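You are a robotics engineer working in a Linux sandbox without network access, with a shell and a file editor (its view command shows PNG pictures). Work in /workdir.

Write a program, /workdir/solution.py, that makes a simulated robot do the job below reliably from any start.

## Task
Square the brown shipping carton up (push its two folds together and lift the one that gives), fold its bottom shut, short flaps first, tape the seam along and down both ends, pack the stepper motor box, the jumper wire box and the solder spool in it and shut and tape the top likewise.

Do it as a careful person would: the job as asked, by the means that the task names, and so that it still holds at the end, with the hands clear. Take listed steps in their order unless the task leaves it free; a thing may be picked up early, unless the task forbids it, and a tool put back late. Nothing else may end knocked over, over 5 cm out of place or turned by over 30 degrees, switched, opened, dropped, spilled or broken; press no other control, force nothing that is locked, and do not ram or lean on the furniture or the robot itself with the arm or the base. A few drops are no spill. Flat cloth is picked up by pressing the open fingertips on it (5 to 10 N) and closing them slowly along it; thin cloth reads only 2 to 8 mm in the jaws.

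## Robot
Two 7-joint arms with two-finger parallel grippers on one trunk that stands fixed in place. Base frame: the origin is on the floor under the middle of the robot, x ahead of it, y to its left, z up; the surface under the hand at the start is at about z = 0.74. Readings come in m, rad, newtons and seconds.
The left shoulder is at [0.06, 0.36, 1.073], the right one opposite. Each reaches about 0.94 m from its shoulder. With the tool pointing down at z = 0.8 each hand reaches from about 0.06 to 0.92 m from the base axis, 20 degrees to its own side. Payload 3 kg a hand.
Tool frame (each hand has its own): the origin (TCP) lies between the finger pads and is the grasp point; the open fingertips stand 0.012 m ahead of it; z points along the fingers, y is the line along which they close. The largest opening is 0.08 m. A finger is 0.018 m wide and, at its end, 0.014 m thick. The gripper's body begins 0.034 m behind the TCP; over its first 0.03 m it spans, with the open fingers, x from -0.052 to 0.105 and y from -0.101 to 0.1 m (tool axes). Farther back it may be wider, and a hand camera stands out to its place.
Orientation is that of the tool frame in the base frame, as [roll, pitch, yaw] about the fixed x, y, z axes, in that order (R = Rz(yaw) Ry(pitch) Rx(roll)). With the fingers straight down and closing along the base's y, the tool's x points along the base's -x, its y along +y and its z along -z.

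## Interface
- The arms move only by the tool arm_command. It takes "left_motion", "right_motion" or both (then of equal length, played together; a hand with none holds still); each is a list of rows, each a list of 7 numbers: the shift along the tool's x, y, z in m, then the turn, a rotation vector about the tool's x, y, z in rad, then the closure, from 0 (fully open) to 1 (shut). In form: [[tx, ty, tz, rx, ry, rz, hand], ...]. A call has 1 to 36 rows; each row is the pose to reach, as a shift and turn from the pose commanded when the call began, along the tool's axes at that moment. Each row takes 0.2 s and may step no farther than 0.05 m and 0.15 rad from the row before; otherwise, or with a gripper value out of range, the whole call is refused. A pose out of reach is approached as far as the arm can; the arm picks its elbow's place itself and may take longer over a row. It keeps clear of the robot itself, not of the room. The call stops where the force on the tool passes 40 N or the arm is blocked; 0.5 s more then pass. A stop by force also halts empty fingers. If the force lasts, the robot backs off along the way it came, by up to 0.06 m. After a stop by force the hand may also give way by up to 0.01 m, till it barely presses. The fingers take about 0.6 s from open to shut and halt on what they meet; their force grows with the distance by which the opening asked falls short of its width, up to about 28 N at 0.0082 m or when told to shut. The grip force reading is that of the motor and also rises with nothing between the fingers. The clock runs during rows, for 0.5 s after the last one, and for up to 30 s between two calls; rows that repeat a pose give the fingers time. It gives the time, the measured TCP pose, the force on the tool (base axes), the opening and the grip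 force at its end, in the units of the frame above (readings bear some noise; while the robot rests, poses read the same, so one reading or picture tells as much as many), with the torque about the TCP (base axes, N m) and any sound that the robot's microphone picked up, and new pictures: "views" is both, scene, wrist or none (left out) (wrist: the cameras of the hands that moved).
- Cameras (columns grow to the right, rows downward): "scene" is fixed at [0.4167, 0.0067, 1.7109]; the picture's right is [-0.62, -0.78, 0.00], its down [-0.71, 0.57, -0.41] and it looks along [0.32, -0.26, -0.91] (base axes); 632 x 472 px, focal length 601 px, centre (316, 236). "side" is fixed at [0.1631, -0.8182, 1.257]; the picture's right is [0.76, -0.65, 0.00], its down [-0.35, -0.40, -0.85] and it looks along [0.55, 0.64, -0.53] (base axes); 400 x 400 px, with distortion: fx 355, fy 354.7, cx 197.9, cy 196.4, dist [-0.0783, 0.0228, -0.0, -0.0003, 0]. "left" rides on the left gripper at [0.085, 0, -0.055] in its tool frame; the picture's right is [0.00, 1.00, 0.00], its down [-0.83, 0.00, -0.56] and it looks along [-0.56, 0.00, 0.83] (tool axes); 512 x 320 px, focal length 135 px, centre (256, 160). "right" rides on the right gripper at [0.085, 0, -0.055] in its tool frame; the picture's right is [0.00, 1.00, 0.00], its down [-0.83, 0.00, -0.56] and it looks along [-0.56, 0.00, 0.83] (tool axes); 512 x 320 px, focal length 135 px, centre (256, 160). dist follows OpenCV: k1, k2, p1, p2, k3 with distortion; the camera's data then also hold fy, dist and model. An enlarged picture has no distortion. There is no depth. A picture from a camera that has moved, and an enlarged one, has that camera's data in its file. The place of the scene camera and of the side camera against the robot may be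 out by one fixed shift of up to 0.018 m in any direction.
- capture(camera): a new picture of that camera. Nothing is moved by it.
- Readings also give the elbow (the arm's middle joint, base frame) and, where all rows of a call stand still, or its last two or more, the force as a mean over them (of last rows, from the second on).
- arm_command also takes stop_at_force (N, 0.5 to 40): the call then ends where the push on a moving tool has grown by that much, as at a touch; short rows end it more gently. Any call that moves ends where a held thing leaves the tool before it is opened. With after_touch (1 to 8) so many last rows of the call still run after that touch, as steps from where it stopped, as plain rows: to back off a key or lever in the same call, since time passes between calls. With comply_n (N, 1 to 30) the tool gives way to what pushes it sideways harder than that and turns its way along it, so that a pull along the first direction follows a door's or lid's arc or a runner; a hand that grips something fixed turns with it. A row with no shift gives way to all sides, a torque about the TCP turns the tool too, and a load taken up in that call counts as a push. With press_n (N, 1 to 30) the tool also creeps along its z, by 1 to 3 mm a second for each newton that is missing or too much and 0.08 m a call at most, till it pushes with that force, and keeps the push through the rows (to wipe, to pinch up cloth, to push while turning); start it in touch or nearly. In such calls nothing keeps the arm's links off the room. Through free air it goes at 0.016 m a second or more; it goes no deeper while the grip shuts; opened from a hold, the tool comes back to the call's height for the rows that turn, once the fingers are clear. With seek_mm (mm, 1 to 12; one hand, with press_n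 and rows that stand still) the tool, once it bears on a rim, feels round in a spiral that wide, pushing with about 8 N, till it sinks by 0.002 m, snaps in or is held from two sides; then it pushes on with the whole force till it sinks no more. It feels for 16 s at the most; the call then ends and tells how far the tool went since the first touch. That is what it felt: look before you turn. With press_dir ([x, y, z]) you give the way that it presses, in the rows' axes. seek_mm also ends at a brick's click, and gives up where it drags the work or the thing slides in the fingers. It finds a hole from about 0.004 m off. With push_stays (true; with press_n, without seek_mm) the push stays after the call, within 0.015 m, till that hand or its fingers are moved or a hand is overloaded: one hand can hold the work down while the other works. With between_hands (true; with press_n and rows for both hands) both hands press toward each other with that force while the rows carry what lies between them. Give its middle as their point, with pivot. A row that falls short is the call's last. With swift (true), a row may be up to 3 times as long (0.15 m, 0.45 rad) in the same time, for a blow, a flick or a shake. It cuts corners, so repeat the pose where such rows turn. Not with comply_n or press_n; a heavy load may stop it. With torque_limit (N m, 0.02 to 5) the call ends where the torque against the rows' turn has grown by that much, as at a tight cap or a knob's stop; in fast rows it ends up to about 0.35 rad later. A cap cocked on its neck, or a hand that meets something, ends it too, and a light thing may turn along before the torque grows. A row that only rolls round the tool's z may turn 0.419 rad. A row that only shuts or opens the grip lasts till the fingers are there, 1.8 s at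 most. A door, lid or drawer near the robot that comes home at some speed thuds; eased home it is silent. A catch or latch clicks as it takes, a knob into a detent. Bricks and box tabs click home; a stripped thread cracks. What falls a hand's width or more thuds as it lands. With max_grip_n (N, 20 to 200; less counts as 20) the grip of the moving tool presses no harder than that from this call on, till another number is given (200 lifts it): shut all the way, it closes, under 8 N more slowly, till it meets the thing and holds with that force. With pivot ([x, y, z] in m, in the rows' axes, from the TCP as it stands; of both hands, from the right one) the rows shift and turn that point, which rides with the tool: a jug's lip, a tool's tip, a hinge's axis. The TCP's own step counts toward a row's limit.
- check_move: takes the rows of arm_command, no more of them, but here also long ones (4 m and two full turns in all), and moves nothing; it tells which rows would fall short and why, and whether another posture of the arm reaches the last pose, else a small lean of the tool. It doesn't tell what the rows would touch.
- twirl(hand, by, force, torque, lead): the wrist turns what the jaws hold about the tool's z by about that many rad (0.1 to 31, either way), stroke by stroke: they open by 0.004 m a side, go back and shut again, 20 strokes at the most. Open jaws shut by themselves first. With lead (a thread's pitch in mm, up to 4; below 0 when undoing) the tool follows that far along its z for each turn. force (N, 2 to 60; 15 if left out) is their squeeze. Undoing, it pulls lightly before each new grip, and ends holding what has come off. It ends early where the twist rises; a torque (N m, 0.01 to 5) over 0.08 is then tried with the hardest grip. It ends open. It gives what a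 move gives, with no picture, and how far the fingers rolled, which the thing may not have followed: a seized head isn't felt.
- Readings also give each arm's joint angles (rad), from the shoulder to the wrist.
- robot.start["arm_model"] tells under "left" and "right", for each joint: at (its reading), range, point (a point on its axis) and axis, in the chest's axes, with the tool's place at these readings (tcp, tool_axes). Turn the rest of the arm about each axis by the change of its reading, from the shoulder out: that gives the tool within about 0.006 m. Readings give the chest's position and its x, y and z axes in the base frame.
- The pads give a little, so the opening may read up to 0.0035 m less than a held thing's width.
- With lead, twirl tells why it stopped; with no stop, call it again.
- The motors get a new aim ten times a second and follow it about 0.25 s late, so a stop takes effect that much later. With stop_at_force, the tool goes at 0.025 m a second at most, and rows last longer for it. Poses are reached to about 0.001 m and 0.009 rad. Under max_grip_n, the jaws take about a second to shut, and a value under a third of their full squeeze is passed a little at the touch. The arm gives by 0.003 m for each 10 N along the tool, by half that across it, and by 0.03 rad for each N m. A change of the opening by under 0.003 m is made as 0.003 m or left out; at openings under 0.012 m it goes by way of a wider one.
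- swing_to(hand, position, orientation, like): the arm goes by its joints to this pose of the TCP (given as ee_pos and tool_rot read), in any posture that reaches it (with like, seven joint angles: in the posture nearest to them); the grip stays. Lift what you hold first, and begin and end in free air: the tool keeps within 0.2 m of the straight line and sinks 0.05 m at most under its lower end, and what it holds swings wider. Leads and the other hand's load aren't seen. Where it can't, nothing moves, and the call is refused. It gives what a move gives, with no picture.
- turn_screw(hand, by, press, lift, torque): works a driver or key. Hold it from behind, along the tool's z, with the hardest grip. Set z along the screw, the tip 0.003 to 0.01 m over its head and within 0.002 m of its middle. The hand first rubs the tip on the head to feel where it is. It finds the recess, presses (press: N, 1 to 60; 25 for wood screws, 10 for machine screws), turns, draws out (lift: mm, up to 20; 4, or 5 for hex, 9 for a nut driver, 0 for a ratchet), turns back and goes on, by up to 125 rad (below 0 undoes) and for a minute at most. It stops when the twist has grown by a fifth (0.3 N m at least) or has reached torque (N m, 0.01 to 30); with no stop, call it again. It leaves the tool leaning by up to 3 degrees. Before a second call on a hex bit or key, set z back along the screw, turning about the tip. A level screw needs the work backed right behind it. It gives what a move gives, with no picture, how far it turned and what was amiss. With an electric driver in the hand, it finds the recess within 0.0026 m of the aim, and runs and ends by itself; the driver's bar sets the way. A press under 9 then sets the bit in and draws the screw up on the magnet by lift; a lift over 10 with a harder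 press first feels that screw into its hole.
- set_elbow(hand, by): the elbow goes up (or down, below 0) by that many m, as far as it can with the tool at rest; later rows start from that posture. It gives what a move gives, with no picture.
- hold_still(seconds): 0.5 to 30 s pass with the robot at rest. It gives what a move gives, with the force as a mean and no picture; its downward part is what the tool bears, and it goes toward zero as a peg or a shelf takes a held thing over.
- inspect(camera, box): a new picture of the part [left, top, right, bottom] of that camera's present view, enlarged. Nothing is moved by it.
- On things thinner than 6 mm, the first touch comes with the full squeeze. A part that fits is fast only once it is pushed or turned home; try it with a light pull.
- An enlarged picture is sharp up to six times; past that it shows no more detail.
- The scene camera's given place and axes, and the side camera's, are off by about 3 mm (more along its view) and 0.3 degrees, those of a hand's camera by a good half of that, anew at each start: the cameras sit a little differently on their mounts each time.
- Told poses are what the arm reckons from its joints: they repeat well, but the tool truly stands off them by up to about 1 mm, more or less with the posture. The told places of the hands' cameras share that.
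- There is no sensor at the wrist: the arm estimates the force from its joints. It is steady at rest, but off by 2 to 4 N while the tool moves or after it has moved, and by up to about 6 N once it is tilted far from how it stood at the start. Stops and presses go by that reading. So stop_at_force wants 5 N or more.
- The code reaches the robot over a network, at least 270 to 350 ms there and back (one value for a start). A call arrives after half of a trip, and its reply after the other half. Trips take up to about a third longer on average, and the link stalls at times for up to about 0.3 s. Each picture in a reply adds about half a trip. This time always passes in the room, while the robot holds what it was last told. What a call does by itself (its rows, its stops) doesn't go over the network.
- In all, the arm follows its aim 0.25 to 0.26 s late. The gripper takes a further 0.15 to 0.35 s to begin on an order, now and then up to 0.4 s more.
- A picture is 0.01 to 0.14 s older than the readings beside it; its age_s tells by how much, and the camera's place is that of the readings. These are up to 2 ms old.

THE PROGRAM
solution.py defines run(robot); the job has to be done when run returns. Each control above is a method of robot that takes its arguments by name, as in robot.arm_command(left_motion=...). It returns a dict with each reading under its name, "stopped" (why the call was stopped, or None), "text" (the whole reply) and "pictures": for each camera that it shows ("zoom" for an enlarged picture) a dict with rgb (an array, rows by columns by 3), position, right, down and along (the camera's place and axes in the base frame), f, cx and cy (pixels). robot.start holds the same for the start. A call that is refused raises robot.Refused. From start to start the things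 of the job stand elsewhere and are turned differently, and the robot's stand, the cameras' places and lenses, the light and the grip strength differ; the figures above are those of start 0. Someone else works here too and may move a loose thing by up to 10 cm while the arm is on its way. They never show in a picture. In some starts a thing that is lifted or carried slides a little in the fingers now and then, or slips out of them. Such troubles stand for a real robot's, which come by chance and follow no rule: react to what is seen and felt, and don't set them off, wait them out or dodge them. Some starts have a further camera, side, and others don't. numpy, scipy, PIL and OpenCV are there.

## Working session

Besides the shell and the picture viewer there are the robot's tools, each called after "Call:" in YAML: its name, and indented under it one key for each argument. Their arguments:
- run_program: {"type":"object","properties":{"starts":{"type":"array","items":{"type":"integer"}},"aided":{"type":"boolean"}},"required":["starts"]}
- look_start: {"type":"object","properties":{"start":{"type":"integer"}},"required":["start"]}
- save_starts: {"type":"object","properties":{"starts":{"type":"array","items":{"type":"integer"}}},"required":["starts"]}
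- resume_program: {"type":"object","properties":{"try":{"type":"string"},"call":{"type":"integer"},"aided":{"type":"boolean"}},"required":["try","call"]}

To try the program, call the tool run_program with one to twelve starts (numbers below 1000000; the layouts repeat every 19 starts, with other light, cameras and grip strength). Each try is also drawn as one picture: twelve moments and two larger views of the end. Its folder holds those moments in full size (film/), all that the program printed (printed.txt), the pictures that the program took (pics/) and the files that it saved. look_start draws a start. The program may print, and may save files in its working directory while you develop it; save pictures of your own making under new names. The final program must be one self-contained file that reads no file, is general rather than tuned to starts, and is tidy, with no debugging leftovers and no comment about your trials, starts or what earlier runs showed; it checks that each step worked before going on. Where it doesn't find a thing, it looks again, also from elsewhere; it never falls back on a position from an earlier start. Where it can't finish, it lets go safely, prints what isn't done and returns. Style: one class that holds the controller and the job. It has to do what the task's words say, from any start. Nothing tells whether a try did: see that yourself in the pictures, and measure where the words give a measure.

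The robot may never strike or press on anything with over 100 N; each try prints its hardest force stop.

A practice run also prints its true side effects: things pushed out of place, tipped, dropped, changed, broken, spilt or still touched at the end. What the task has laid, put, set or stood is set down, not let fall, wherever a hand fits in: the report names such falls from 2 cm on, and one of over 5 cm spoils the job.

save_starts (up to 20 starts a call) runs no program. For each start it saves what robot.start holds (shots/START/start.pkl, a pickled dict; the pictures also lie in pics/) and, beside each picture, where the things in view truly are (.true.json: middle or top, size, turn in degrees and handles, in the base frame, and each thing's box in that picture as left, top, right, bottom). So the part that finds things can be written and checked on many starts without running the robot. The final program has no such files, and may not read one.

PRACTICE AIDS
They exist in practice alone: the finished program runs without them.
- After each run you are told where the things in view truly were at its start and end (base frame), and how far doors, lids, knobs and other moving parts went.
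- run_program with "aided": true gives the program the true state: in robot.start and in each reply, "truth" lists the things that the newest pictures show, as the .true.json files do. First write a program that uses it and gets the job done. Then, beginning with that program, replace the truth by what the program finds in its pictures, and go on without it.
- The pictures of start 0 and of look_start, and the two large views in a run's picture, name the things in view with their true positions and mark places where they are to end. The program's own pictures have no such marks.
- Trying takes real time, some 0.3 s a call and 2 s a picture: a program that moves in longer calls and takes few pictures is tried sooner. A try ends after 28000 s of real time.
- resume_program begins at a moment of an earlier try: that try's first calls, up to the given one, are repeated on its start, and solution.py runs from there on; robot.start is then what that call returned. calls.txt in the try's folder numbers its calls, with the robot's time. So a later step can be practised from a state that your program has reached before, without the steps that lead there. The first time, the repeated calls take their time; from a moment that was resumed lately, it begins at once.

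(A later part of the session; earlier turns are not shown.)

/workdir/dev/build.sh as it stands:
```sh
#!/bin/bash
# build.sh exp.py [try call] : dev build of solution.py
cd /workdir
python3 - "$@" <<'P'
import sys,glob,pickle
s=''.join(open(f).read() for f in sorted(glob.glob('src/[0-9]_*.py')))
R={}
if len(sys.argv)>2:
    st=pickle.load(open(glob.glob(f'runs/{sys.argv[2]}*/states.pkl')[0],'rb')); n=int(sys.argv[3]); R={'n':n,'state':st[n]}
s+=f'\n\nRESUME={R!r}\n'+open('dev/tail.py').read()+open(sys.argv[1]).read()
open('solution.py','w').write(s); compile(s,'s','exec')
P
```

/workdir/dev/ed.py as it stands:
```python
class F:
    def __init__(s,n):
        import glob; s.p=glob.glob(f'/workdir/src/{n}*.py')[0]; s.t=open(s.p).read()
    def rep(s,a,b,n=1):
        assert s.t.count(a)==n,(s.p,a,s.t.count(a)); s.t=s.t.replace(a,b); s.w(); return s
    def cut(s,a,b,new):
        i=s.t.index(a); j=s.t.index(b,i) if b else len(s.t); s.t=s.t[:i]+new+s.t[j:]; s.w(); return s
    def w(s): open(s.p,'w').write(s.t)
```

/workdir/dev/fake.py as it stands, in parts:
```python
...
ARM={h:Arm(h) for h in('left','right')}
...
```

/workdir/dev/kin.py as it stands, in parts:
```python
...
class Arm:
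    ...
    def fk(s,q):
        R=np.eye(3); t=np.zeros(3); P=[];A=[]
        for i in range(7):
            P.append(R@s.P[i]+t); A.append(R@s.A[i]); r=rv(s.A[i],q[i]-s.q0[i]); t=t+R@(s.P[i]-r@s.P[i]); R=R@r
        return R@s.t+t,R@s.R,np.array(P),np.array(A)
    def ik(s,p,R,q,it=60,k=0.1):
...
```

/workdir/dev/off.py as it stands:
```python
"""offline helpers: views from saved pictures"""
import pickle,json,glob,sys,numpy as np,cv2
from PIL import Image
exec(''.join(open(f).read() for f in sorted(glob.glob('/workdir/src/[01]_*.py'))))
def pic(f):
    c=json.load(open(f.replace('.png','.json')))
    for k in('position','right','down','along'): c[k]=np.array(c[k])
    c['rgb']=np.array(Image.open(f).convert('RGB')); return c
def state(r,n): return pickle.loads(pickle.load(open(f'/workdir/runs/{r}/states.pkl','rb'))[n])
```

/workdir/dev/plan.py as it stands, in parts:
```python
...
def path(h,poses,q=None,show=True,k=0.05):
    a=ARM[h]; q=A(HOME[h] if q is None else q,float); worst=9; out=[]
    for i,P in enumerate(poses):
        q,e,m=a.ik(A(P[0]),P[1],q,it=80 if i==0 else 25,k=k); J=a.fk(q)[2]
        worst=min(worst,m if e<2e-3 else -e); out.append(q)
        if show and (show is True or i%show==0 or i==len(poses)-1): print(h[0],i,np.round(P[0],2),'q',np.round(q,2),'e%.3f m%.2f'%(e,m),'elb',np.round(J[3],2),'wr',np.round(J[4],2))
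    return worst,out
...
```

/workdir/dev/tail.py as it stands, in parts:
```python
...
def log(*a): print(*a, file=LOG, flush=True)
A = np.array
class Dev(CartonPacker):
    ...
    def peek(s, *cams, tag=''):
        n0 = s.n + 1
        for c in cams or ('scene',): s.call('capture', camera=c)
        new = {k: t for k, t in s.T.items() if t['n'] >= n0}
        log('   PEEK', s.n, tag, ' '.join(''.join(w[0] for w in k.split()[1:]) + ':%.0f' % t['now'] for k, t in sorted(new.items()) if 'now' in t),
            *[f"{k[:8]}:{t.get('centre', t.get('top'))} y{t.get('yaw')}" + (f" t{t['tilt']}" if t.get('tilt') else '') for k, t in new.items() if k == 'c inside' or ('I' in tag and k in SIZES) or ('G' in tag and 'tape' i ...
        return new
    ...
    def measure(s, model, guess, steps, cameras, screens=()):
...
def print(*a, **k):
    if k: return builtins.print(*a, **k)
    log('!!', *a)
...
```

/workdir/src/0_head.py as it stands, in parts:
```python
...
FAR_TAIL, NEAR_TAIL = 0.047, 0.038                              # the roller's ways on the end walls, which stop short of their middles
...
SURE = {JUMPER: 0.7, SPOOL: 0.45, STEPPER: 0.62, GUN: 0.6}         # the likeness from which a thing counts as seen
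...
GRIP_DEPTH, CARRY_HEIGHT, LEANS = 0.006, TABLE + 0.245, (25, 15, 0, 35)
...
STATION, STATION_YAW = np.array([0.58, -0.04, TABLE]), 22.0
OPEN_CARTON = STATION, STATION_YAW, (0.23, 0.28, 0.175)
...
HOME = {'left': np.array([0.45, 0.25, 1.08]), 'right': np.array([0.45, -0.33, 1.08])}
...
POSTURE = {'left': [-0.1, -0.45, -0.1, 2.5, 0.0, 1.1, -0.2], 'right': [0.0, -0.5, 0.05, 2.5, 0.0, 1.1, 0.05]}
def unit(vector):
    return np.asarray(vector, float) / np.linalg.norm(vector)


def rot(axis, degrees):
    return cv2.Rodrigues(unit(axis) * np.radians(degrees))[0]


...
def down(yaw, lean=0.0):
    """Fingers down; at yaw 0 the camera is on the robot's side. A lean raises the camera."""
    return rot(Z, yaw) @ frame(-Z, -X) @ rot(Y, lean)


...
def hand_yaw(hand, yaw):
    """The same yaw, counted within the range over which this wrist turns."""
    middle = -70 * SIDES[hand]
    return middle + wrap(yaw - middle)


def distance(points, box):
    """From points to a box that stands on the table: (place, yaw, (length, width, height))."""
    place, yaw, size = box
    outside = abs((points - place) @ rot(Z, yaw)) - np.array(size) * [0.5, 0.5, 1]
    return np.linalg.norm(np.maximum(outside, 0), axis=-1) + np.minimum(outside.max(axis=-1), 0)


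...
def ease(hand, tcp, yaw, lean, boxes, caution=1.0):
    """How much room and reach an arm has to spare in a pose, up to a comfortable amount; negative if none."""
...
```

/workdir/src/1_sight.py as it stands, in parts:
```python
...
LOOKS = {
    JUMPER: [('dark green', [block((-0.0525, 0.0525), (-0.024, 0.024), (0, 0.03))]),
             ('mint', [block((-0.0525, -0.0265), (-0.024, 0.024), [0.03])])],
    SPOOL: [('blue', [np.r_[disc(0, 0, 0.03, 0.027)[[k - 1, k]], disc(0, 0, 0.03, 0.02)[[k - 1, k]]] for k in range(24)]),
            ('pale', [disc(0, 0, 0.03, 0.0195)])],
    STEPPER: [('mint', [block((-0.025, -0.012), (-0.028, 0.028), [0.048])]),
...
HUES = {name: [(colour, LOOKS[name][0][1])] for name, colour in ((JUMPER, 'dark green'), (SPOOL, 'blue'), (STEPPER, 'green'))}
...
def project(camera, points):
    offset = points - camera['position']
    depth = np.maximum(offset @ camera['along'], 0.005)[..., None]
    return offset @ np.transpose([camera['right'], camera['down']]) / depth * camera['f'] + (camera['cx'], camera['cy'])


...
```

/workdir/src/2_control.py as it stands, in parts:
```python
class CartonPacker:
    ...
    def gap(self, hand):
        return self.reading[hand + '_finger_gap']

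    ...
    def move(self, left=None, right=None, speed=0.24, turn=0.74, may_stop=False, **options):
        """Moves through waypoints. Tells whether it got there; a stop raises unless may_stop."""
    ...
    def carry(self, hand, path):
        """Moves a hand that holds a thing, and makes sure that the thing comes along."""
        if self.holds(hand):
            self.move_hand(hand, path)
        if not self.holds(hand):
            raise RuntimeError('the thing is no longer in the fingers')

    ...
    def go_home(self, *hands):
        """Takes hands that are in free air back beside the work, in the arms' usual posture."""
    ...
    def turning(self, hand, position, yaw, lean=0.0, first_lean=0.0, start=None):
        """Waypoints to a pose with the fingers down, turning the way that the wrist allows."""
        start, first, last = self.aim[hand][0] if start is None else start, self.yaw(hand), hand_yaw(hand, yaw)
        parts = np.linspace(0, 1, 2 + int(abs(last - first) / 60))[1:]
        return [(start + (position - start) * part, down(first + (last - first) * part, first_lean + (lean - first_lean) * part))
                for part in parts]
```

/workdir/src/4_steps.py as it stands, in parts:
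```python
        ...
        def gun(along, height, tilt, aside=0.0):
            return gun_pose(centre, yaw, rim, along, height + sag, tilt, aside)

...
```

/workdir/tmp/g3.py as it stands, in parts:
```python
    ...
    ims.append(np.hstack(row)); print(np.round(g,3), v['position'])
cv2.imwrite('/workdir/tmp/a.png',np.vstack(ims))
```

```bash
cd /workdir && cat > dev/g.sh <<'P'
#!/bin/bash
# short log of a gun test
grep -av "^#[0-9]* t[0-9]* [a-z_]* \(|[lr] e\[[-0-9,]*\] F\[-\?[0-9],-\?[0-9],-\?[0-9]\]\( gap[0-9.]*\)\? \?\)*$" runs/$1*/log.txt | grep -av "^  File\|^    [a-z~^]\|^     *[~^]\| q0 $" | sed 's/tape gun //' | cut -c1-140
P
chmod +x dev/g.sh; dev/g.sh 067
```

```text
   m427 meas sr q0 (1.262,-0.891,281,0,0,0) d738 err(625,-580,-17.1) tilt176 dz6
   s429 scene q81 (0.595,-0.345,299,180,0,0) err(7,-6,0.5) tilt176 dz6
   m431 meas sr q81 (0.594,-0.340,301,180,0,0) d5 err(6,-2,2.0) tilt176 dz6
   m433 conf r q43 (0.593,-0.340,301,180,0,0) d1 err(5,-1,2.0) tilt176 dz6
!! Starting over, since the thing has been moved.
   m438 meas sr q80 (0.594,-0.341,-59,180,0,0) d1 err(7,-2,2.4) tilt176 dz6
   m440 conf r q44 (0.593,-0.340,-59,180,0,0) d1 err(6,-1,2.4) tilt176 dz6
!! Starting over, since the thing has been moved.
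   m445 meas sr q81 (0.594,-0.340,-59,180,0,0) d1 err(6,-1,1.8) tilt176 dz6
   m447 conf r q42 (0.593,-0.340,-59,180,0,0) d1 err(5,-1,1.8) tilt176 dz6
!! Starting over, since the thing has been moved.
   m452 meas sr q81 (0.593,-0.340,-59,180,0,0) d0 err(6,-1,1.9) tilt176 dz6
   m454 conf r q72 (0.594,-0.341,-59,180,0,0) d1 err(6,-2,1.9) tilt176 dz6
#455 t822 slide_gun |r e[1,0,6] F[-3,-1,15]
#456 t826 slide_gun |r e[1,2,6] F[0,4,16]
   m461 meas sr q82 (0.600,-0.513,-59,180,0,0) d7 err(7,-2,2.0) tilt176 dz6
   m463 conf r q84 (0.599,-0.511,-59,180,0,0) d3 err(5,1,2.0) tilt176 dz6
   m474 meas sr q75 (0.600,-0.548,183,0,0,0) d28 err(0,0,-0.9)
   m476 conf r q89 (0.598,-0.547,183,0,0,0) d2 err(-1,1,-0.9)
#483 t890 go_home |r e[0,1,0] F[0,-2,1] LIM q[-0.87,-0.34,0.63,2.48,0.24,0.96,-3.64]
   m486 meas sr q85 (0.608,-0.546,4,0,0,0) d10 err(7,-0,-1.2)
== READY 486
   m488 meas r q91 (0.606,-0.547,5,0,0,0) d2 err(5,-1,0.0)
== DROP 1.4 497
   m499 meas sr q0 (1.036,-1.046,-78,0,0,0) d659 err(461,-692,44.8)
   s501 scene q85 (0.577,-0.362,237,0,0,0) err(1,-9,-0.0)
   m503 meas sr q79 (0.576,-0.359,237,0,0,0) d3 err(1,-6,-0.3)
   m505 conf r q75 (0.577,-0.355,237,0,0,0) d4 err(2,-2,-0.3)
   m512 meas sr q79 (0.598,-0.521,-125,0,0,0) d2 err(-1,-4,-1.7)
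   m514 conf r q86 (0.596,-0.518,-125,0,0,0) d3 err(-2,-1,-1.7)
#520 t961 go_home |r e[0,0,0] F[1,-1,0] LIM q[-0.85,-0.36,0.65,2.5,0.26,0.96,-3.62]
   m523 meas sr q85 (0.605,-0.519,3,0,0,0) d9 err(9,-1,-1.6)
   m525 meas r q90 (0.602,-0.519,5,0,0,0) d3 err(6,-1,-0.2)
#530 t984 drop |r e[0,1,0] F[0,0,2] heard: thud
== DROP 1.8 534
   m536 meas sr q0 (1.152,-1.107,-276,0,0,0) d805 tape gun
   s538 scene q86 (0.726,-0.137,210,0,0,0) tape gun
   m540 meas sr q83 (0.724,-0.137,210,0,0,0) d2 tape gun
   m542 conf r q83 (0.718,-0.134,210,0,0,0) d7 err(-6,4,-1.3)
   m549 meas sr q77 (0.608,-0.519,-147,0,0,0) d8 err(-1,-3,-2.4)
   m551 conf r q85 (0.606,-0.516,-147,0,0,0) d4 err(-3,0,-2.4)
#558 t1045 go_home |r e[0,0,-1] F[1,-1,0] LIM q[-0.93,-0.37,0.73,2.48,0.3,0.96,-3.64]
   m561 meas sr q86 (0.616,-0.517,3,0,0,0) d11 err(9,-1,-1.5)
   m563 meas r q89 (0.612,-0.517,5,0,0,0) d5 err(5,-1,-0.4)
#568 t1069 drop |r e[0,-1,0] F[1,0,1] heard: thud
== DROP 2.5 572
   m574 meas sr q0 (1.221,-1.025,-39,0,0,0) d793 tape gun
   s576 scene q65 (0.898,-0.004,293,180,0,0) tape gun
   m578 meas sr q64 (0.900,-0.007,293,180,0,0) d3 tape gun
!! Starting over, since a move was cut short (a pose is out of reach).
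#579 t1085 slide_gun |r e[0,0,0] F[1,0,0] right hand out of reach, approached as far as the arm can: row 11 (row 11: the arm is stretched; s
#580 t1087 back_off |l e[0,0,0] F[0,-1,1] |r e[0,0,0] F[1,0,0] right hand out of reach, approached as far as the arm can: row 4 (row 4: the 
   m584 meas sr q64 (0.901,-0.007,-66,180,0,0) d1 tape gun
!! Starting over, since a move was cut short (a pose is out of reach).
#585 t1098 slide_gun |r e[0,0,0] F[1,0,-1] right hand out of reach, approached as far as the arm can: row 11 (row 11: the arm is stretched; 
#586 t1099 back_off |l e[0,0,0] F[0,0,2] |r e[0,0,0] F[1,-1,-1] right hand out of reach, approached as far as the arm can: row 4 (row 4: the
   m590 meas sr q64 (0.900,-0.007,-67,180,0,0) d1 tape gun
!! Starting over, since a move was cut short (a pose is out of reach).
#591 t1109 slide_gun |r e[0,0,0] F[1,-1,0] right hand out of reach, approached as far as the arm can: row 11 (row 11: the arm is stretched; 
#592 t1111 back_off |l e[0,0,0] F[0,-1,1] |r e[0,0,0] F[2,1,0] right hand out of reach, approached as far as the arm can: row 4 (row 4: the 
   m596 meas sr q64 (0.901,-0.006,-66,180,0,0) d1 tape gun
!! Starting over, since a move was cut short (a pose is out of reach).
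#597 t1121 slide_gun |r e[0,0,0] F[0,0,0] right hand out of reach, approached as far as the arm can: row 11 (row 11: the arm is stretched; s
#598 t1122 back_off |l e[0,0,0] F[0,1,1] |r e[0,0,0] F[1,-1,0] right hand out of reach, approached as far as the arm can: row 4 (row 4: the 
   m602 meas sr q64 (0.901,-0.008,-67,180,0,0) d2 tape gun
!! Starting over, since a move was cut short (a pose is out of reach).
#603 t1133 slide_gun |r e[0,0,0] F[2,-1,-1] right hand out of reach, approached as far as the arm can: row 11 (row 11: the arm is stretched;
#604 t1135 back_off |l e[0,0,0] F[-1,-1,1] |r e[0,0,0] F[1,0,1] right hand out of reach, approached as far as the arm can: row 4 (row 4: the
   m608 meas sr q64 (0.899,-0.006,-67,180,0,0) d2 tape gun
!! Starting over, since a move was cut short (a pose is out of reach).
#609 t1144 slide_gun |r e[0,0,0] F[1,-1,0] right hand out of reach, approached as far as the arm can: row 11 (row 11: the arm is stretched; 
#610 t1146 back_off |l e[0,0,0] F[-1,-1,0] |r e[0,0,0] F[2,0,0] right hand out of reach, approached as far as the arm can: row 4 (row 4: the
   m614 meas sr q64 (0.901,-0.008,-67,180,0,0) d2 tape gun
!! Starting over, since a move was cut short (a pose is out of reach).
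#615 t1156 slide_gun |r e[0,0,0] F[2,0,1] right hand out of reach, approached as far as the arm can: row 11 (row 11: the arm is stretched; s
#616 t1158 back_off |l e[0,0,0] F[-1,-2,0] |r e[0,0,0] F[2,0,0] right hand out of reach, approached as far as the arm can: row 4 (row 4: the
   m620 meas sr q64 (0.900,-0.008,-67,180,0,0) d1 tape gun
!! Starting over, since a move was cut short (a pose is out of reach).
#621 t1169 slide_gun |r e[0,0,0] F[2,0,0] right hand out of reach, approached as far as the arm can: row 11 (row 11: the arm is stretched; s
#622 t1170 back_off |l e[0,0,0] F[0,0,2] |r e[0,0,0] F[2,-1,0] right hand out of reach, approached as far as the arm can: row 4 (row 4: the 
   m626 meas sr q64 (0.901,-0.008,-67,180,0,0) d1 tape gun
!! Starting over, since a move was cut short (a pose is out of reach).
Traceback (most recent call last):
RuntimeError: it failed again and again

#627 t1180 slide_gun |r e[0,0,0] F[0,0,0] right hand out of reach, approached as far as the arm can: row 11 (row 11: the arm is stretched; s
   PEEK 630 IG bbf:90 btf:1 bw:93 fbf:90 ftf:2 lbf:94 ltf:0 lw:87 rbf:96 stepper :[0.775, 0.099, 0.764] y-15.0 c inside:[0.589, -0.041, 0.91
```

```bash
cd /workdir && grep -a "^#.*held thing left" runs/*/log.txt | sed 's/runs\///; s/\/log.txt//; s/|[lr] e.*stopped in//' | cut -c1-80 | sort -t_ -k2 | uniq
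```

```text
057_start0:#210 t343 carry  row 15 (right hand): the held thing left the tool; t
046_start0:#41 t64 carry  row 13 (left hand): the held thing left the tool; the 
057_start10:#233 t360 carry  row 7 (right hand): the held thing left the tool; t
057_start10:#364 t587 carry  row 2 (left hand): the held thing left the tool; th
057_start10:#365 t588 carry  row 1 (left hand): the held thing left the tool; th
057_start10:#452 t751 carry  row 17 (right hand): the held thing left the tool; 
045_start2:#258 t511 take_gun  row 7 (right hand): the held thing left the tool;
057_start2:#412 t676 carry  row 5 (right hand): the held thing left the tool; th
057_start2:#427 t698 carry  row 7 (right hand): the held thing left the tool; th
057_start2:#472 t792 carry  row 8 (right hand): the held thing left the tool; th
032_start2:#8 t15 main  row 4 (left hand): the held thing left the tool; the com
031_start2:#8 t15 take_item  row 2 (left hand): the held thing left the tool; th
057_start6:#26 t32 carry  row 5 (left hand): the held thing left the tool; the c
057_start6:#308 t551 carry  row 4 (right hand): the held thing left the tool; th
061_start6:#331 t639 put_gun_back  row 25 (right hand): the held thing left the 
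057_start6:#334 t594 carry  row 9 (right hand): the held thing left the tool; th
057_start6:#406 t725 carry  row 18 (right hand): the held thing left the tool; t
057_start6:#609 t1131 carry  row 14 (right hand): the held thing left the tool; 
057_start8:#264 t439 carry  row 8 (right hand): the held thing left the tool; th
057_start9:#206 t330 carry  row 6 (right hand): the held thing left the tool; th
057_start9:#319 t524 carry  row 3 (left hand): the held thing left the tool; the
```

```bash
cd /workdir && python3 - <<'P'
import sys; sys.path.insert(0,'dev')
from ed import F
F('3').rep("self.sought, enough = model, SURE.get(what, 0.8)","self.sought, self.screens, enough = model, screens, SURE.get(what, 0.8)"
 ).rep("self.measure(self.sought, self.found, steps, cameras)","self.measure(self.sought, self.found, steps, cameras, self.screens)"
 ).rep("self.sought, self.found = partial(placed, HUES.get(name, LOOKS[name])), np.r_[place[:2], yaw]","self.sought, self.found, self.screens = partial(placed, HUES.get(name, LOOKS[name])), np.r_[place[:2], yaw], ()")
F('2').rep("self.cameras, self.views = {}, []","self.cameras, self.views, self.screens = {}, [], ()")
F('4').rep("""        self.carry('right', [gun(0.05, 0.03, 0, -0.2), gun(end + 0.035, 0.03, 0), gun(end + 0.03, -FAR_TAIL, 0)])
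""","""        self.carry('right', [gun(0.05, 0.03, 0, -0.2), gun(end + 0.035, 0.03, 0) + (None, 0.12), gun(end + 0.03, -FAR_TAIL, 0)])
""")
P
sed -n '/^== 8/,/^== 9/p' runs/057_start5/log.txt | cut -c1-190 | head -50; grep -a "leant\|side eff" runs/057_start5/*.txt | cut -c1-300 | head
```

```text
== 8 pack the jumper wire box @278 t474
   m281 loca slr q94 (0.580,-0.032,21,-1,-1,-57) d0 standing err(0,3,1.2) T btf:-56 bw:92 ftf:-56
   m283 loca sl q88 (0.776,0.206,-180) d3 jumper w err(-1,6,0.2)
   m285 loca sl q62 (0.680,0.214,-285) d1 solder s err(-3,4,0.0)
   m287 loca sl q84 (0.738,0.072,-224) d3 stepper  err(-1,4,0.9)
#288 t488 take_item |l e[1,-1,0] F[0,0,-2]
   m289 take l q40 (0.670,0.298,-180) d140 jumper w err(-148,164,-2.5)
!! Starting over, since the jumper wire box has been moved.
#290 t491 back_off |l e[0,0,0] F[-2,1,-2] |r e[0,0,0] F[0,0,0]
#291 t493 go_home |l e[0,0,0] F[1,1,-3]
#292 t498 go_home |l e[0,0,0] F[1,0,-2]
   m295 loca slr q94 (0.580,-0.032,21,-0,-0,-58) d0 standing err(1,3,1.0) T btf:-56 bw:92 ftf:-56
   m297 loca sl q0 (0.771,0.213,-182) d9 jumper w err(-51,86,-3.8)
#298 t502 locate |l e[0,0,0] F[1,0,-2]
   s299 scene q95 (0.823,0.134,183) jumper w err(1,7,0.5)
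   m301 loca sl q88 (0.821,0.133,183) d2 jumper w err(-1,6,0.6)
   m303 loca sl q76 (0.680,0.214,-285) d0 solder s err(-3,4,0.0)
   m305 loca sl q79 (0.738,0.072,-225) d0 stepper  err(-1,4,0.1)
#306 t512 take_item |l e[0,-1,0] F[1,0,-3]
   m307 take l q87 (0.826,0.126,182) d8 jumper w err(4,-1,-0.0)
!! Starting over, since a move was cut short (stopped in row 5 (left hand): the arm was blocked (forearm on something outside); the commanded pose is now the measured one).
#308 t515 take_item |l e[0,0,0] F[0,0,-2] the left forearm leant on something, up to 42 N hardest press of base, trunk or arm so far: 41 N stopped in row 5 (left hand): the arm was blocked (
#309 t517 back_off |l e[0,-1,-1] F[0,-1,-2] |r e[0,0,0] F[-2,0,0] the left forearm leant on something, up to 6 N hardest press of base, trunk or arm so far: 41 N
#310 t520 go_home |l e[2,-1,1] F[0,1,-1] hardest press of base, trunk or arm so far: 41 N
#311 t525 go_home |l e[0,0,0] F[0,-2,0] hardest press of base, trunk or arm so far: 41 N
   m314 loca slr q94 (0.580,-0.033,21,-1,-1,-58) d0 standing err(0,2,1.0) T btf:-56 bw:92 ftf:-56
   m316 loca sl q88 (0.821,0.133,182) d8 jumper w err(-1,6,-0.1)
   m318 loca sl q75 (0.680,0.214,-285) d0 solder s err(-3,4,0.0)
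   m320 loca sl q79 (0.738,0.072,-225) d0 stepper  err(-1,4,-0.3)
#321 t537 take_item |l e[0,0,1] F[-1,1,-2] hardest press of base, trunk or arm so far: 41 N
   m322 take l q87 (0.826,0.126,182) d8 jumper w err(4,-1,0.1)
!! Starting over, since a move was cut short (stopped in row 5 (left hand): the arm was blocked (forearm on something outside); the commanded pose is now the measured one).
#323 t539 take_item |l e[0,0,0] F[0,0,-1] the left forearm leant on something, up to 11 N hardest press of base, trunk or arm so far: 41 N stopped in row 5 (left hand): the arm was blocked (
#324 t541 back_off |l e[0,1,0] F[0,0,-3] |r e[0,0,0] F[-2,-1,1] hardest press of base, trunk or arm so far: 41 N
#325 t544 go_home |l e[1,0,0] F[1,0,-3] hardest press of base, trunk or arm so far: 41 N
#326 t549 go_home |l e[0,0,0] F[3,0,0] hardest press of base, trunk or arm so far: 41 N
   m329 loca slr q94 (0.581,-0.033,21,-1,-0,-57) d1 standing err(0,3,0.8) T btf:-56 bw:92 ftf:-56
   m331 loca sl q88 (0.821,0.133,183) d8 jumper w err(-1,6,0.6)
   m333 loca sl q76 (0.680,0.214,-285) d0 solder s err(-3,4,0.0)
   m335 loca sl q79 (0.738,0.073,-225) d0 stepper  err(-1,5,0.3)
#336 t561 take_item |l e[0,0,1] F[1,1,-2] hardest press of base, trunk or arm so far: 41 N
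   m337 take l q88 (0.826,0.126,182) d8 jumper w err(4,-1,0.0)
!! Starting over, since a move was cut short (stopped in row 5 (left hand): the arm was blocked (forearm on something outside); the commanded pose is now the measured one).
#338 t564 take_item |l e[0,0,0] F[0,1,-2] the left forearm leant on something, up to 41 N hardest press of base, trunk or arm so far: 41 N stopped in row 5 (left hand): the arm was blocked (
#339 t566 back_off |l e[0,0,-2] F[-1,-1,0] |r e[0,0,0] F[-2,-2,1] hardest press of base, trunk or arm so far: 41 N
#340 t569 go_home |l e[2,0,0] F[0,-1,-2] hardest press of base, trunk or arm so far: 41 N
#341 t575 go_home |l e[0,0,0] F[1,0,-2] hardest press of base, trunk or arm so far: 41 N
   m344 loca slr q94 (0.582,-0.035,20,-1,-1,-57) d2 standing err(0,3,0.4) T btf:-55 bw:92 ftf:-56
   m346 loca sl q89 (0.822,0.133,182) d8 jumper w err(-0,6,0.3)
   m348 loca sl q76 (0.680,0.214,-285) d0 solder s err(-3,4,0.0)
runs/057_start5/log.txt:#308 t515 take_item |l e[0,0,0] F[0,0,-2] the left forearm leant on something, up to 42 N hardest press of base, trunk or arm so far: 41 N stopped in row 5 (left hand): the arm was blocked (forearm on something outside); the commanded pose is now the measured
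runs/057_start5/log.txt:#309 t517 back_off |l e[0,-1,-1] F[0,-1,-2] |r e[0,0,0] F[-2,0,0] the left forearm leant on something, up to 6 N hardest press of base, trunk or arm so far: 41 N
runs/057_start5/log.txt:#323 t539 take_item |l e[0,0,0] F[0,0,-1] the left forearm leant on something, up to 11 N hardest press of base, trunk or arm so far: 41 N stopped in row 5 (left hand): the arm was blocked (forearm on something outside); the commanded pose is now the measured
runs/057_start5/log.txt:#338 t564 take_item |l e[0,0,0] F[0,1,-2] the left forearm leant on something, up to 41 N hardest press of base, trunk or arm so far: 41 N stopped in row 5 (left hand): the arm was blocked (forearm on something outside); the commanded pose is now the measured
runs/057_start5/log.txt:#353 t589 take_item |l e[0,0,1] F[-1,0,-1] the left forearm leant on something, up to 8 N hardest press of base, trunk or arm so far: 41 N
```

```bash
cd /workdir && cat dev/fake.py | head -80; python3 - <<'P'
import sys; sys.path.insert(0,'/workdir/dev')
from off import *
for n in (307,308,323,338,353,354):
    s=state('057_start5',n); p,R=s['aim']['left']; print(n,np.round(p,3),np.round(R[:,2],2),np.round(R[:,0],2))
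for yaw in (182,2):
  print(ease('left',np.array([.821,.133,.764]),yaw,25,[OPEN_CARTON]))
P
```

```text
"""kinematic stand-in for offline reach / clearance checks"""
import sys; sys.path.insert(0,'/workdir/dev')
import numpy as np, glob, warnings; warnings.simplefilter('ignore')
from scipy.spatial.transform import Rotation as Rot
from kin import Arm
ARM={h:Arm(h) for h in('left','right')}
np.set_printoptions(precision=2,suppress=True,linewidth=200)
SG=np.sign(ARM['right'].fk([0,0,0,2,0,1,0])[3][5][1])
def spheres(h,q):
    t,R,P,A=ARM[h].fk(q); S=[]
    for a in np.linspace(0,1,5): S.append((P[3]*(1-a)+P[5]*a,0.062))
    S.append((P[5]+A[5]*0.075*SG,0.055)); S.append((P[5]+A[5]*0.04*SG,0.055))
    for z in(-.25,-.21,-.16,-.12): S.append((t+R@[0,0,z],0.048))
    for y in(-.075,-.04,0,.04,.075): S.append((t+R@[0,y,-.062],0.028))
    S.append((t+R@[.085,0,-.055],0.022)); S.append((t+R@[-.04,0,-.06],0.015))
    return np.array([s[0] for s in S]),np.array([s[1] for s in S])
class Fake:
    class Refused(Exception): pass
    def __init__(s,ns):
        s.q={};s.aim={}
        for h in ARM:
            s.aim[h]=(ns['HOME'][h],ns['down'](0)); s.q[h]=ARM[h].ik(*s.aim[h],ns['POSTURE'][h])[0]
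        s.start=s.reply(); s.reset(); s.time=0
    def reset(s): s.m={h:[9,None,None] for h in ARM}; s.d=9; s.leaf=9; s.low={h:(9,None) for h in ARM}; s.t0=getattr(s,'time',0)
    def report(s,tag):
        print(f"{tag:10s} t{s.time-s.t0:3.0f} gap{s.d:.3f} leaf{s.leaf:.3f}",*[f"| {h[0]} m{s.m[h][0]:.2f} j{s.m[h][1]} low{s.low[h][0]:.3f}"+(f" q{s.m[h][2]}" if s.m[h][0]<0.3 else '') for h in ARM if s.m[h][0]<9]); s.reset()
    def reply(s):
        o={'text':'','stopped':None}
        for h in ARM: o.update({h+'_ee_pos':s.aim[h][0],h+'_tool_rot':Rot.from_matrix(s.aim[h][1]).as_euler('xyz'),h+'_finger_gap':.05,h+'_force':[0,0,0],h+'_joint angles':s.q[h]})
        return o
    def goto(s,h,p,R,q=None):
        a=ARM[h]; q,e,m=a.ik(p,R,s.q[h] if q is None else q,it=10 if q is None else 60,k=0.05); s.q[h]=q
        m=m if e<2e-3 else -e
        if m<s.m[h][0]: s.m[h]=[m,1+int(np.argmin(np.minimum(q-a.lim[:,0],a.lim[:,1]-q))),q]
        C,r=spheres(h,q); z=(C[:11,2]-r[:11]); s.low[h]=min(s.low[h],(z.min(),0)); s.leaf=min(s.leaf,((0.80+0.5*(np.minimum(C[:,2],1.005)-0.74)-C[:,0])*0.89-r+np.maximum(0,C[:,2]-1.03)).min())
    def arm_command(s,left_motion=None,right_motion=None,**k):
        M={h:m for h,m in(('left',left_motion),('right',right_motion)) if m}
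        n=len(next(iter(M.values()))); s.time+=n*.2+.85
        for i in range(n):
            for h,m in M.items():
                p,R=s.aim[h]; P=(p+R@m[i][:3],R@Rot.from_rotvec(m[i][3:6]).as_matrix()); s.goto(h,*P)
                if i==n-1: s.aim[h]=P
            (a,ra),(b,rb)=spheres('left',s.q['left']),spheres('right',s.q['right'])
            s.d=min(s.d,(np.linalg.norm(a[:,None]-b,axis=2)-ra[:,None]-rb).min())
        return s.reply()
    def swing_to(s,hand,position,orientation,like=None):
        s.aim[hand]=(np.array(position),Rot.from_euler('xyz',orientation).as_matrix()); s.goto(hand,*s.aim[hand],like); s.time+=1.5; return s.reply()
    def hold_still(s,seconds): s.time+=seconds; return s.reply()
def load():
    ns={}; exec(''.join(open(f).read() for f in sorted(glob.glob('/workdir/src/[0-9]_*.py'))),ns); return ns
307 [0.821 0.133 0.829] [ 0.26  0.01 -0.97] [0.96 0.04 0.26]
308 [0.833 0.127 0.783] [ 0.28  0.   -0.96] [0.96 0.05 0.28]
323 [0.826 0.126 0.78 ] [ 0.26  0.01 -0.97] [0.97 0.03 0.26]
338 [0.832 0.128 0.778] [ 0.28  0.   -0.96] [0.96 0.04 0.28]
353 [0.826 0.126 0.764] [ 0.26  0.01 -0.97] [0.97 0.03 0.26]
354 [0.826 0.126 0.764] [ 0.26  0.01 -0.97] [0.97 0.03 0.26]
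-0.019451558248456596
-0.09064701819784104
```

```bash
cd /workdir && cat > tmp/k1.py <<'P'
import sys; sys.path.insert(0,'/workdir/dev')
from off import *
from fake import *
a=ARM['left']
def show(tcp,yaw,lean):
    R=down(yaw,lean); q=np.array(POSTURE['left']);
    for s in np.linspace(0,1,12): q=a.ik(HOME['left']*(1-s)+tcp*s,down(hand_yaw('left',yaw)*s,lean*s),q,it=30,k=.05)[0]
    t,R,P,Ax=a.fk(q)
    print('tcp',tcp,yaw,lean,'ease',round(float(ease('left',tcp,yaw,lean,[OPEN_CARTON])),3),'q',q); np.set_printoptions(precision=3)
    print('  elbow',P[3],'wrist',P[5],'j5 axis',Ax[4],'j6 axis',Ax[5])
    for f in (0,.1,.2,.3,.4,.5):
        p=P[5]-Ax[4]*f*.384; print('   ',f,p,'box',round(float(distance(p,OPEN_CARTON)),3),'carton frame',(p-STATION)@rot(Z,22))
show(np.array([.826,.126,.78]),182,15)
show(np.array([.826,.126,.764]),182,15)
show(np.array([.78,.2,.764]),180,25)
P
python3 tmp/k1.py; sed -n '/^== 8/,/^== 9/p' runs/057_start5/log.txt | sed -n '50,75p' | cut -c1-120
```

```text
tcp [0.83 0.13 0.78] 182 15 ease 0.01 q [ 0.06  1.14  0.37  1.15 -0.63  0.7  -2.48]
  elbow [0.377 0.311 1.134] wrist [0.703 0.176 0.962] j5 axis [-0.704  0.374  0.604] j6 axis [0.566 0.809 0.159]
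    0 [0.703 0.176 0.962] box 0.094 carton frame [0.195 0.154 0.222]
    0.1 [0.731 0.161 0.939] box 0.103 carton frame [0.215 0.13  0.199]
    0.2 [0.758 0.147 0.916] box 0.12 carton frame [0.235 0.107 0.176]
    0.3 [0.785 0.133 0.892] box 0.139 carton frame [0.254 0.084 0.152]
    0.4 [0.812 0.118 0.869] box 0.159 carton frame [0.274 0.06  0.129]
    0.5 [0.839 0.104 0.846] box 0.179 carton frame [0.294 0.037 0.106]
tcp [0.826 0.126 0.764] 182 15 ease 0.002 q [ 0.07   1.178  0.362  1.124 -0.63   0.691 -2.478]
  elbow [0.379 0.309 1.123] wrist [0.704 0.176 0.946] j5 axis [-0.698  0.368  0.614] j6 axis [0.567 0.808 0.159]
    0 [0.704 0.176 0.946] box 0.087 carton frame [0.195 0.154 0.206]
    0.1 [0.73  0.162 0.922] box 0.1 carton frame [0.215 0.131 0.182]
    0.2 [0.757 0.148 0.899] box 0.119 carton frame [0.234 0.108 0.159]
    0.3 [0.784 0.133 0.875] box 0.139 carton frame [0.254 0.084 0.135]
    0.4 [0.811 0.119 0.852] box 0.159 carton frame [0.274 0.061 0.112]
    0.5 [0.838 0.105 0.828] box 0.178 carton frame [0.293 0.038 0.088]
tcp [0.78  0.2   0.764] 180 25 ease 0.018 q [-0.058  0.954  0.265  1.592 -0.972  0.287 -2.193]
  elbow [0.365 0.356 1.191] wrist [0.646 0.271 0.93 ] j5 axis [-0.555  0.23   0.8  ] j6 axis [0.736 0.583 0.343]
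    0 [0.646 0.271 0.93 ] box 0.14 carton frame [0.178 0.264 0.19 ]
    0.1 [0.667 0.263 0.899] box 0.134 carton frame [0.194 0.248 0.159]
    0.2 [0.688 0.254 0.869] box 0.133 carton frame [0.211 0.232 0.129]
    0.3 [0.71  0.245 0.838] box 0.135 carton frame [0.227 0.216 0.098]
    0.4 [0.731 0.236 0.807] box 0.142 carton frame [0.244 0.199 0.067]
    0.5 [0.752 0.227 0.776] box 0.151 carton frame [0.26  0.183 0.036]
   m348 loca sl q76 (0.680,0.214,-285) d0 solder s err(-3,4,0.0)
   m350 loca sl q78 (0.738,0.073,-225) d0 stepper  err(-1,5,0.2)
#351 t586 take_item |l e[0,0,-1] F[0,1,-2] hardest press of base, trunk or arm so far: 41 N
   m352 take l q88 (0.826,0.126,182) d8 jumper w err(4,-1,-0.1)
#353 t589 take_item |l e[0,0,1] F[-1,0,-1] the left forearm leant on something, up to 8 N hardest press of base, trunk o
#354 t592 seize |l e[0,0,0] F[-1,0,-2] gap47.0 hardest press of base, trunk or arm so far: 41 N
#355 t593 carry |l e[0,0,0] F[0,0,-4] gap47.0 hardest press of base, trunk or arm so far: 41 N
#356 t597 carry |l e[0,0,0] F[0,-2,-2] gap47.0 hardest press of base, trunk or arm so far: 41 N
#357 t599 set_down |l e[0,0,0] F[1,-1,-2] gap47.0 hardest press of base, trunk or arm so far: 41 N stopped in row 6 (lef
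#358 t601 release |l e[0,0,0] F[1,-1,-2] hardest press of base, trunk or arm so far: 41 N
#359 t603 set_down |l e[-1,-1,0] F[1,0,-2] hardest press of base, trunk or arm so far: 41 N
#360 t605 go_home |l e[0,0,1] F[0,-1,-2] hardest press of base, trunk or arm so far: 41 N
#361 t608 go_home |l e[0,0,0] F[3,0,-2] hardest press of base, trunk or arm so far: 41 N
   m364 loca slr q94 (0.582,-0.040,18,-1,0,-58) d5 standing err(1,3,0.8) T btf:-55 bw:92 ftf:-56
   m366 loca sl q84 (0.778,0.213,-89) d3 jumper w err(-2,6,0.7)
   m368 loca sl q65 (0.680,0.214,-285) d0 solder s err(-3,4,0.0)
   m370 loca sl q82 (0.738,0.072,-225) d1 stepper  err(-1,4,0.4)
#371 t617 take_item |l e[0,0,1] F[0,1,-1] hardest press of base, trunk or arm so far: 41 N
   m372 take l q95 (0.782,0.210,-90) d4 jumper w err(2,3,0.3)
#373 t619 take_item |l e[-1,-1,0] F[0,-1,0] hardest press of base, trunk or arm so far: 41 N
#374 t622 seize |l e[-1,0,0] F[0,-1,1] gap47.0 hardest press of base, trunk or arm so far: 41 N
#375 t624 carry |l e[0,0,-1] F[0,0,-4] gap47.0 hardest press of base, trunk or arm so far: 41 N
#376 t627 carry |l e[0,0,0] F[1,0,-3] gap47.0 hardest press of base, trunk or arm so far: 41 N
#377 t630 carry |l e[0,0,-1] F[0,-1,-3] gap47.0 hardest press of base, trunk or arm so far: 41 N
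#378 t632 set_down |l e[0,0,0] F[2,0,-2] gap47.0 hardest press of base, trunk or arm so far: 41 N stopped in row 8 (left
#379 t634 release |l e[0,0,0] F[2,0,-2] hardest press of base, trunk or arm so far: 41 N
```

```bash
cd /workdir && ls runs/057_start5/film | tr '\n' ' '; cat > dev/x34.py <<'P'
def main(b):
    tcp = A([.826, .126, .80])
    b.move(left=b.turning('left', np.r_[tcp[:2], CARRY_HEIGHT], 182, 15) + [(tcp, None, 0, .1)])
    b.peek('scene', 'right')
    log(b.reading['left_joint angles'], b.reading['left_elbow'])
    b.move(left=(tcp + Z * .2,)); b.go_home()
    b.move(right=[(A([.62, -.3, .9]), down(0))]); b.peek('scene', 'left')
    log(b.reading['right_joint angles'], b.reading['right_elbow'])
P
dev/build.sh dev/x34.py 057_start5 305
```

```text
00_0s.png 01_17s.png 02_56s.png 03_91s.png 04_130s.png 05_189s.png 06_298s.png 07_411s.png 08_529s.png 09_623s.png 10_732s.png 11_851s.png 
```

Call:
resume_program:
  try: "057_start5"
  call: 305
  aided: true

```text
start 5: the program ran to its end; ended at 528 s after 9 calls; force stops 0; side effects: none; picture: runs/068_start5/film.png
truly, at the start (base frame, m): stepper motor box middle [0.75, 0.02, 0.764], turned 157.0 degrees; brown shipping carton inside top [0.559, -0.215, 0.818], turned -156.0 degrees; jumper wire box middle [0.768, -0.096, 0.755], turned -114.0 degrees; solder spool middle [0.522, -0.012, 0.755], turned 28.0 degrees; brown shipping carton back wall middle [0.44, -0.316, 0.751], turned to 178.0 degrees (shut 90.0, open 0.0); brown shipping carton back top flap middle [0.476, -0.397, 0.751], turned to 0.0 degrees (shut 90.0, open 0.0); brown shipping carton back bottom flap middle [0.404, -0.235, 0.751], turned to 0.0 degrees (shut 90.0, open 0.0); brown shipping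 carton right bottom flap middle [0.373, -0.253, 0.744], turned to -0.0 degrees (shut 90.0, open 0.0); brown shipping carton front top flap middle [0.613, -0.337, 0.742], turned to 0.0 degrees (shut 90.0, open 0.0); brown shipping carton left wall middle [0.609, -0.241, 0.748], turned to 2.0 degrees (shut 90.0, open 0.0); brown shipping carton front bottom flap middle [0.541, -0.174, 0.742], turned to 0.0 degrees (shut 90.0, open 0.0); brown shipping carton left top flap middle [0.643, -0.319, 0.748], turned to 0.0 degrees (shut 90.0, open 0.0); brown shipping carton left bottom flap middle [0.574, -0.164, 0.748], turned to 0.0 degrees (shut 90.0, open 0.0); blue resistor block middle [0.682, 0.368, 0.765], turned -90.0 degrees; purple resistor block middle [0.612, 0.368, 0.765], turned -90.0 degrees; capacitor block middle [0.682, 0.42, 0.766], turned -90.0 degrees
truly, at the end (base frame, m): brown shipping carton middle [0.55, 0.036, 0.792], turned 20.0 degrees; stepper motor box middle [0.739, 0.068, 0.764], turned -135.0 degrees; brown shipping carton inside top [0.576, -0.036, 0.748], turned 20.0 degrees; jumper wire box middle [0.822, 0.127, 0.755], turned -88.0 degrees; solder spool middle [0.683, 0.21, 0.755], turned 84.0 degrees; brown shipping carton back top flap middle [0.62, -0.136, 0.865], turned to -55.6 degrees (shut 90.0, open 0.0); brown shipping carton back wall middle [0.609, -0.106, 0.792], turned to 92.5 degrees (shut 90.0, open 0.0); brown shipping carton left top flap middle [0.475, -0.074, 0.877], turned to 0.2 degrees (shut 90.0, open 0.0); brown shipping carton back bottom flap middle [0.596, -0.07, 0.742], turned to 90.3 degrees (shut 90.0, open 0.0); brown shipping carton left wall middle [0.475, -0.074, 0.792], turned to 87.5 degrees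 (shut 90.0, open 0.0); brown shipping carton front top flap middle [0.539, 0.066, 0.864], turned to -56.5 degrees (shut 90.0, open 0.0); brown shipping carton left bottom flap middle [0.51, -0.059, 0.748], turned to 93.1 degrees (shut 90.0, open 0.0); brown shipping carton right top flap middle [0.684, 0.004, 0.877], turned to -0.0 degrees (shut 90.0, open 0.0); leaflet middle [0.936, -0.33, 0.873], turned -90.0 degrees; brown shipping carton right wall middle [0.684, 0.004, 0.792], turned to 87.5 degrees (shut 90.0, open 0.0); brown shipping carton right bottom flap middle [0.649, -0.011, 0.746], turned to 90.7 degrees (shut 90.0, open 0.0)
truly, parts that move: brown shipping carton back wall turns from 90 (shut) to 0 (open) degrees: 178 at the start, 48.9 to 178 on the way, 92.5 at the end; brown shipping carton back top flap turns from 90 (shut) to 0 (open) degrees: 0 at the start, -109.3 to 1.8 on the way, -55.6 at the end; brown shipping carton back bottom flap turns from 90 (shut) to 0 (open) degrees: 0 at the start, -3.4 to 90.4 on the way, 90.3 at the end; brown shipping carton right bottom flap turns from 90 (shut) to 0 (open) degrees: -0 at the start, -0 to 155.2 on the way, 90.7 at the end; brown shipping carton front top flap turns from 90 (shut) to 0 (open) degrees: 0 at the start, -110.4 to 1.2 on the way, -56.5 at the end; brown shipping carton left wall turns from 90 (shut) to 0 (open) degrees: 2 at the start, 2 to 131.1 on the way, 87.5 at the end; brown shipping carton front bottom flap turns from 90 (shut) to 0 (open) degrees: 0 at the start, -1.6 to 90.4 on the way, 90.4 at the end; brown shipping carton left top flap turns from 90 (shut) to 0 (open) degrees: 0 at the start, 0 to 0.2 on the way, 0.2 at the end
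```

```bash
cd /workdir && cut -c1-200 runs/068_start5/log.txt | grep -v PEEK; ls runs/068_start5/pics | grep png; python3 - <<'P'
import sys; sys.path.insert(0,'/workdir/dev')
from off import *
from fake import *
import re
L=[l for l in open('runs/068_start5/log.txt') if l.startswith('[')]
fs=sorted(glob.glob('runs/068_start5/pics/*_scene.png'))[-2:]
ims=[]
for h,l,f in zip(('left','right'),L,fs):
    q=np.array(eval(l[:l.index(']')+1])); v=pic(f); t,R,P,Ax=ARM[h].fk(q); im=np.ascontiguousarray(v['rgb'][...,::-1])
    for s,c in((0,(0,0,255)),(.075,(0,255,0)),(-.075,(255,0,0))):
        p=P[5]+Ax[5]*s; u=project(v,p); cv2.circle(im,tuple(u.astype(int)),int(.055*v['f']/((p-v['position'])@v['along'])),c,1)
    cv2.circle(im,tuple(project(v,P[3]).astype(int)),4,(0,0,255),-1)
    ims.append(im[:,:600]); print(h,Ax[5],np.cross(R[:,2],unit(P[5]-(t-R[:,2]*.207))))
cv2.imwrite('tmp/a.png',np.hstack(ims))
P
```

```text
#306 t514 main |l e[0,0,-1] F[0,-1,-2]
[0.082, 1.096, 0.335, 1.173, -0.565, 0.712, -2.503] [0.3731, 0.307, 1.1481]
#309 t517 main |l e[0,0,1] F[0,2,-4]
#310 t519 go_home |l e[1,-1,0] F[0,1,-1]
#311 t525 go_home |l e[0,-1,0] F[2,0,-3]
#312 t527 main |r e[0,0,1] F[-3,0,0]
[0.026, 0.29, 0.08, 2.166, -0.037, 0.691, 0.129] [0.2289, -0.349, 1.352]
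350_zoom.png
352_scene.png
353_right.png
358_scene.png
359_left.png
left [0.55 0.82 0.15] [0.54 0.82 0.15]
right [-0.13  0.99 -0.  ] [-0.13  0.99 -0.  ]
```

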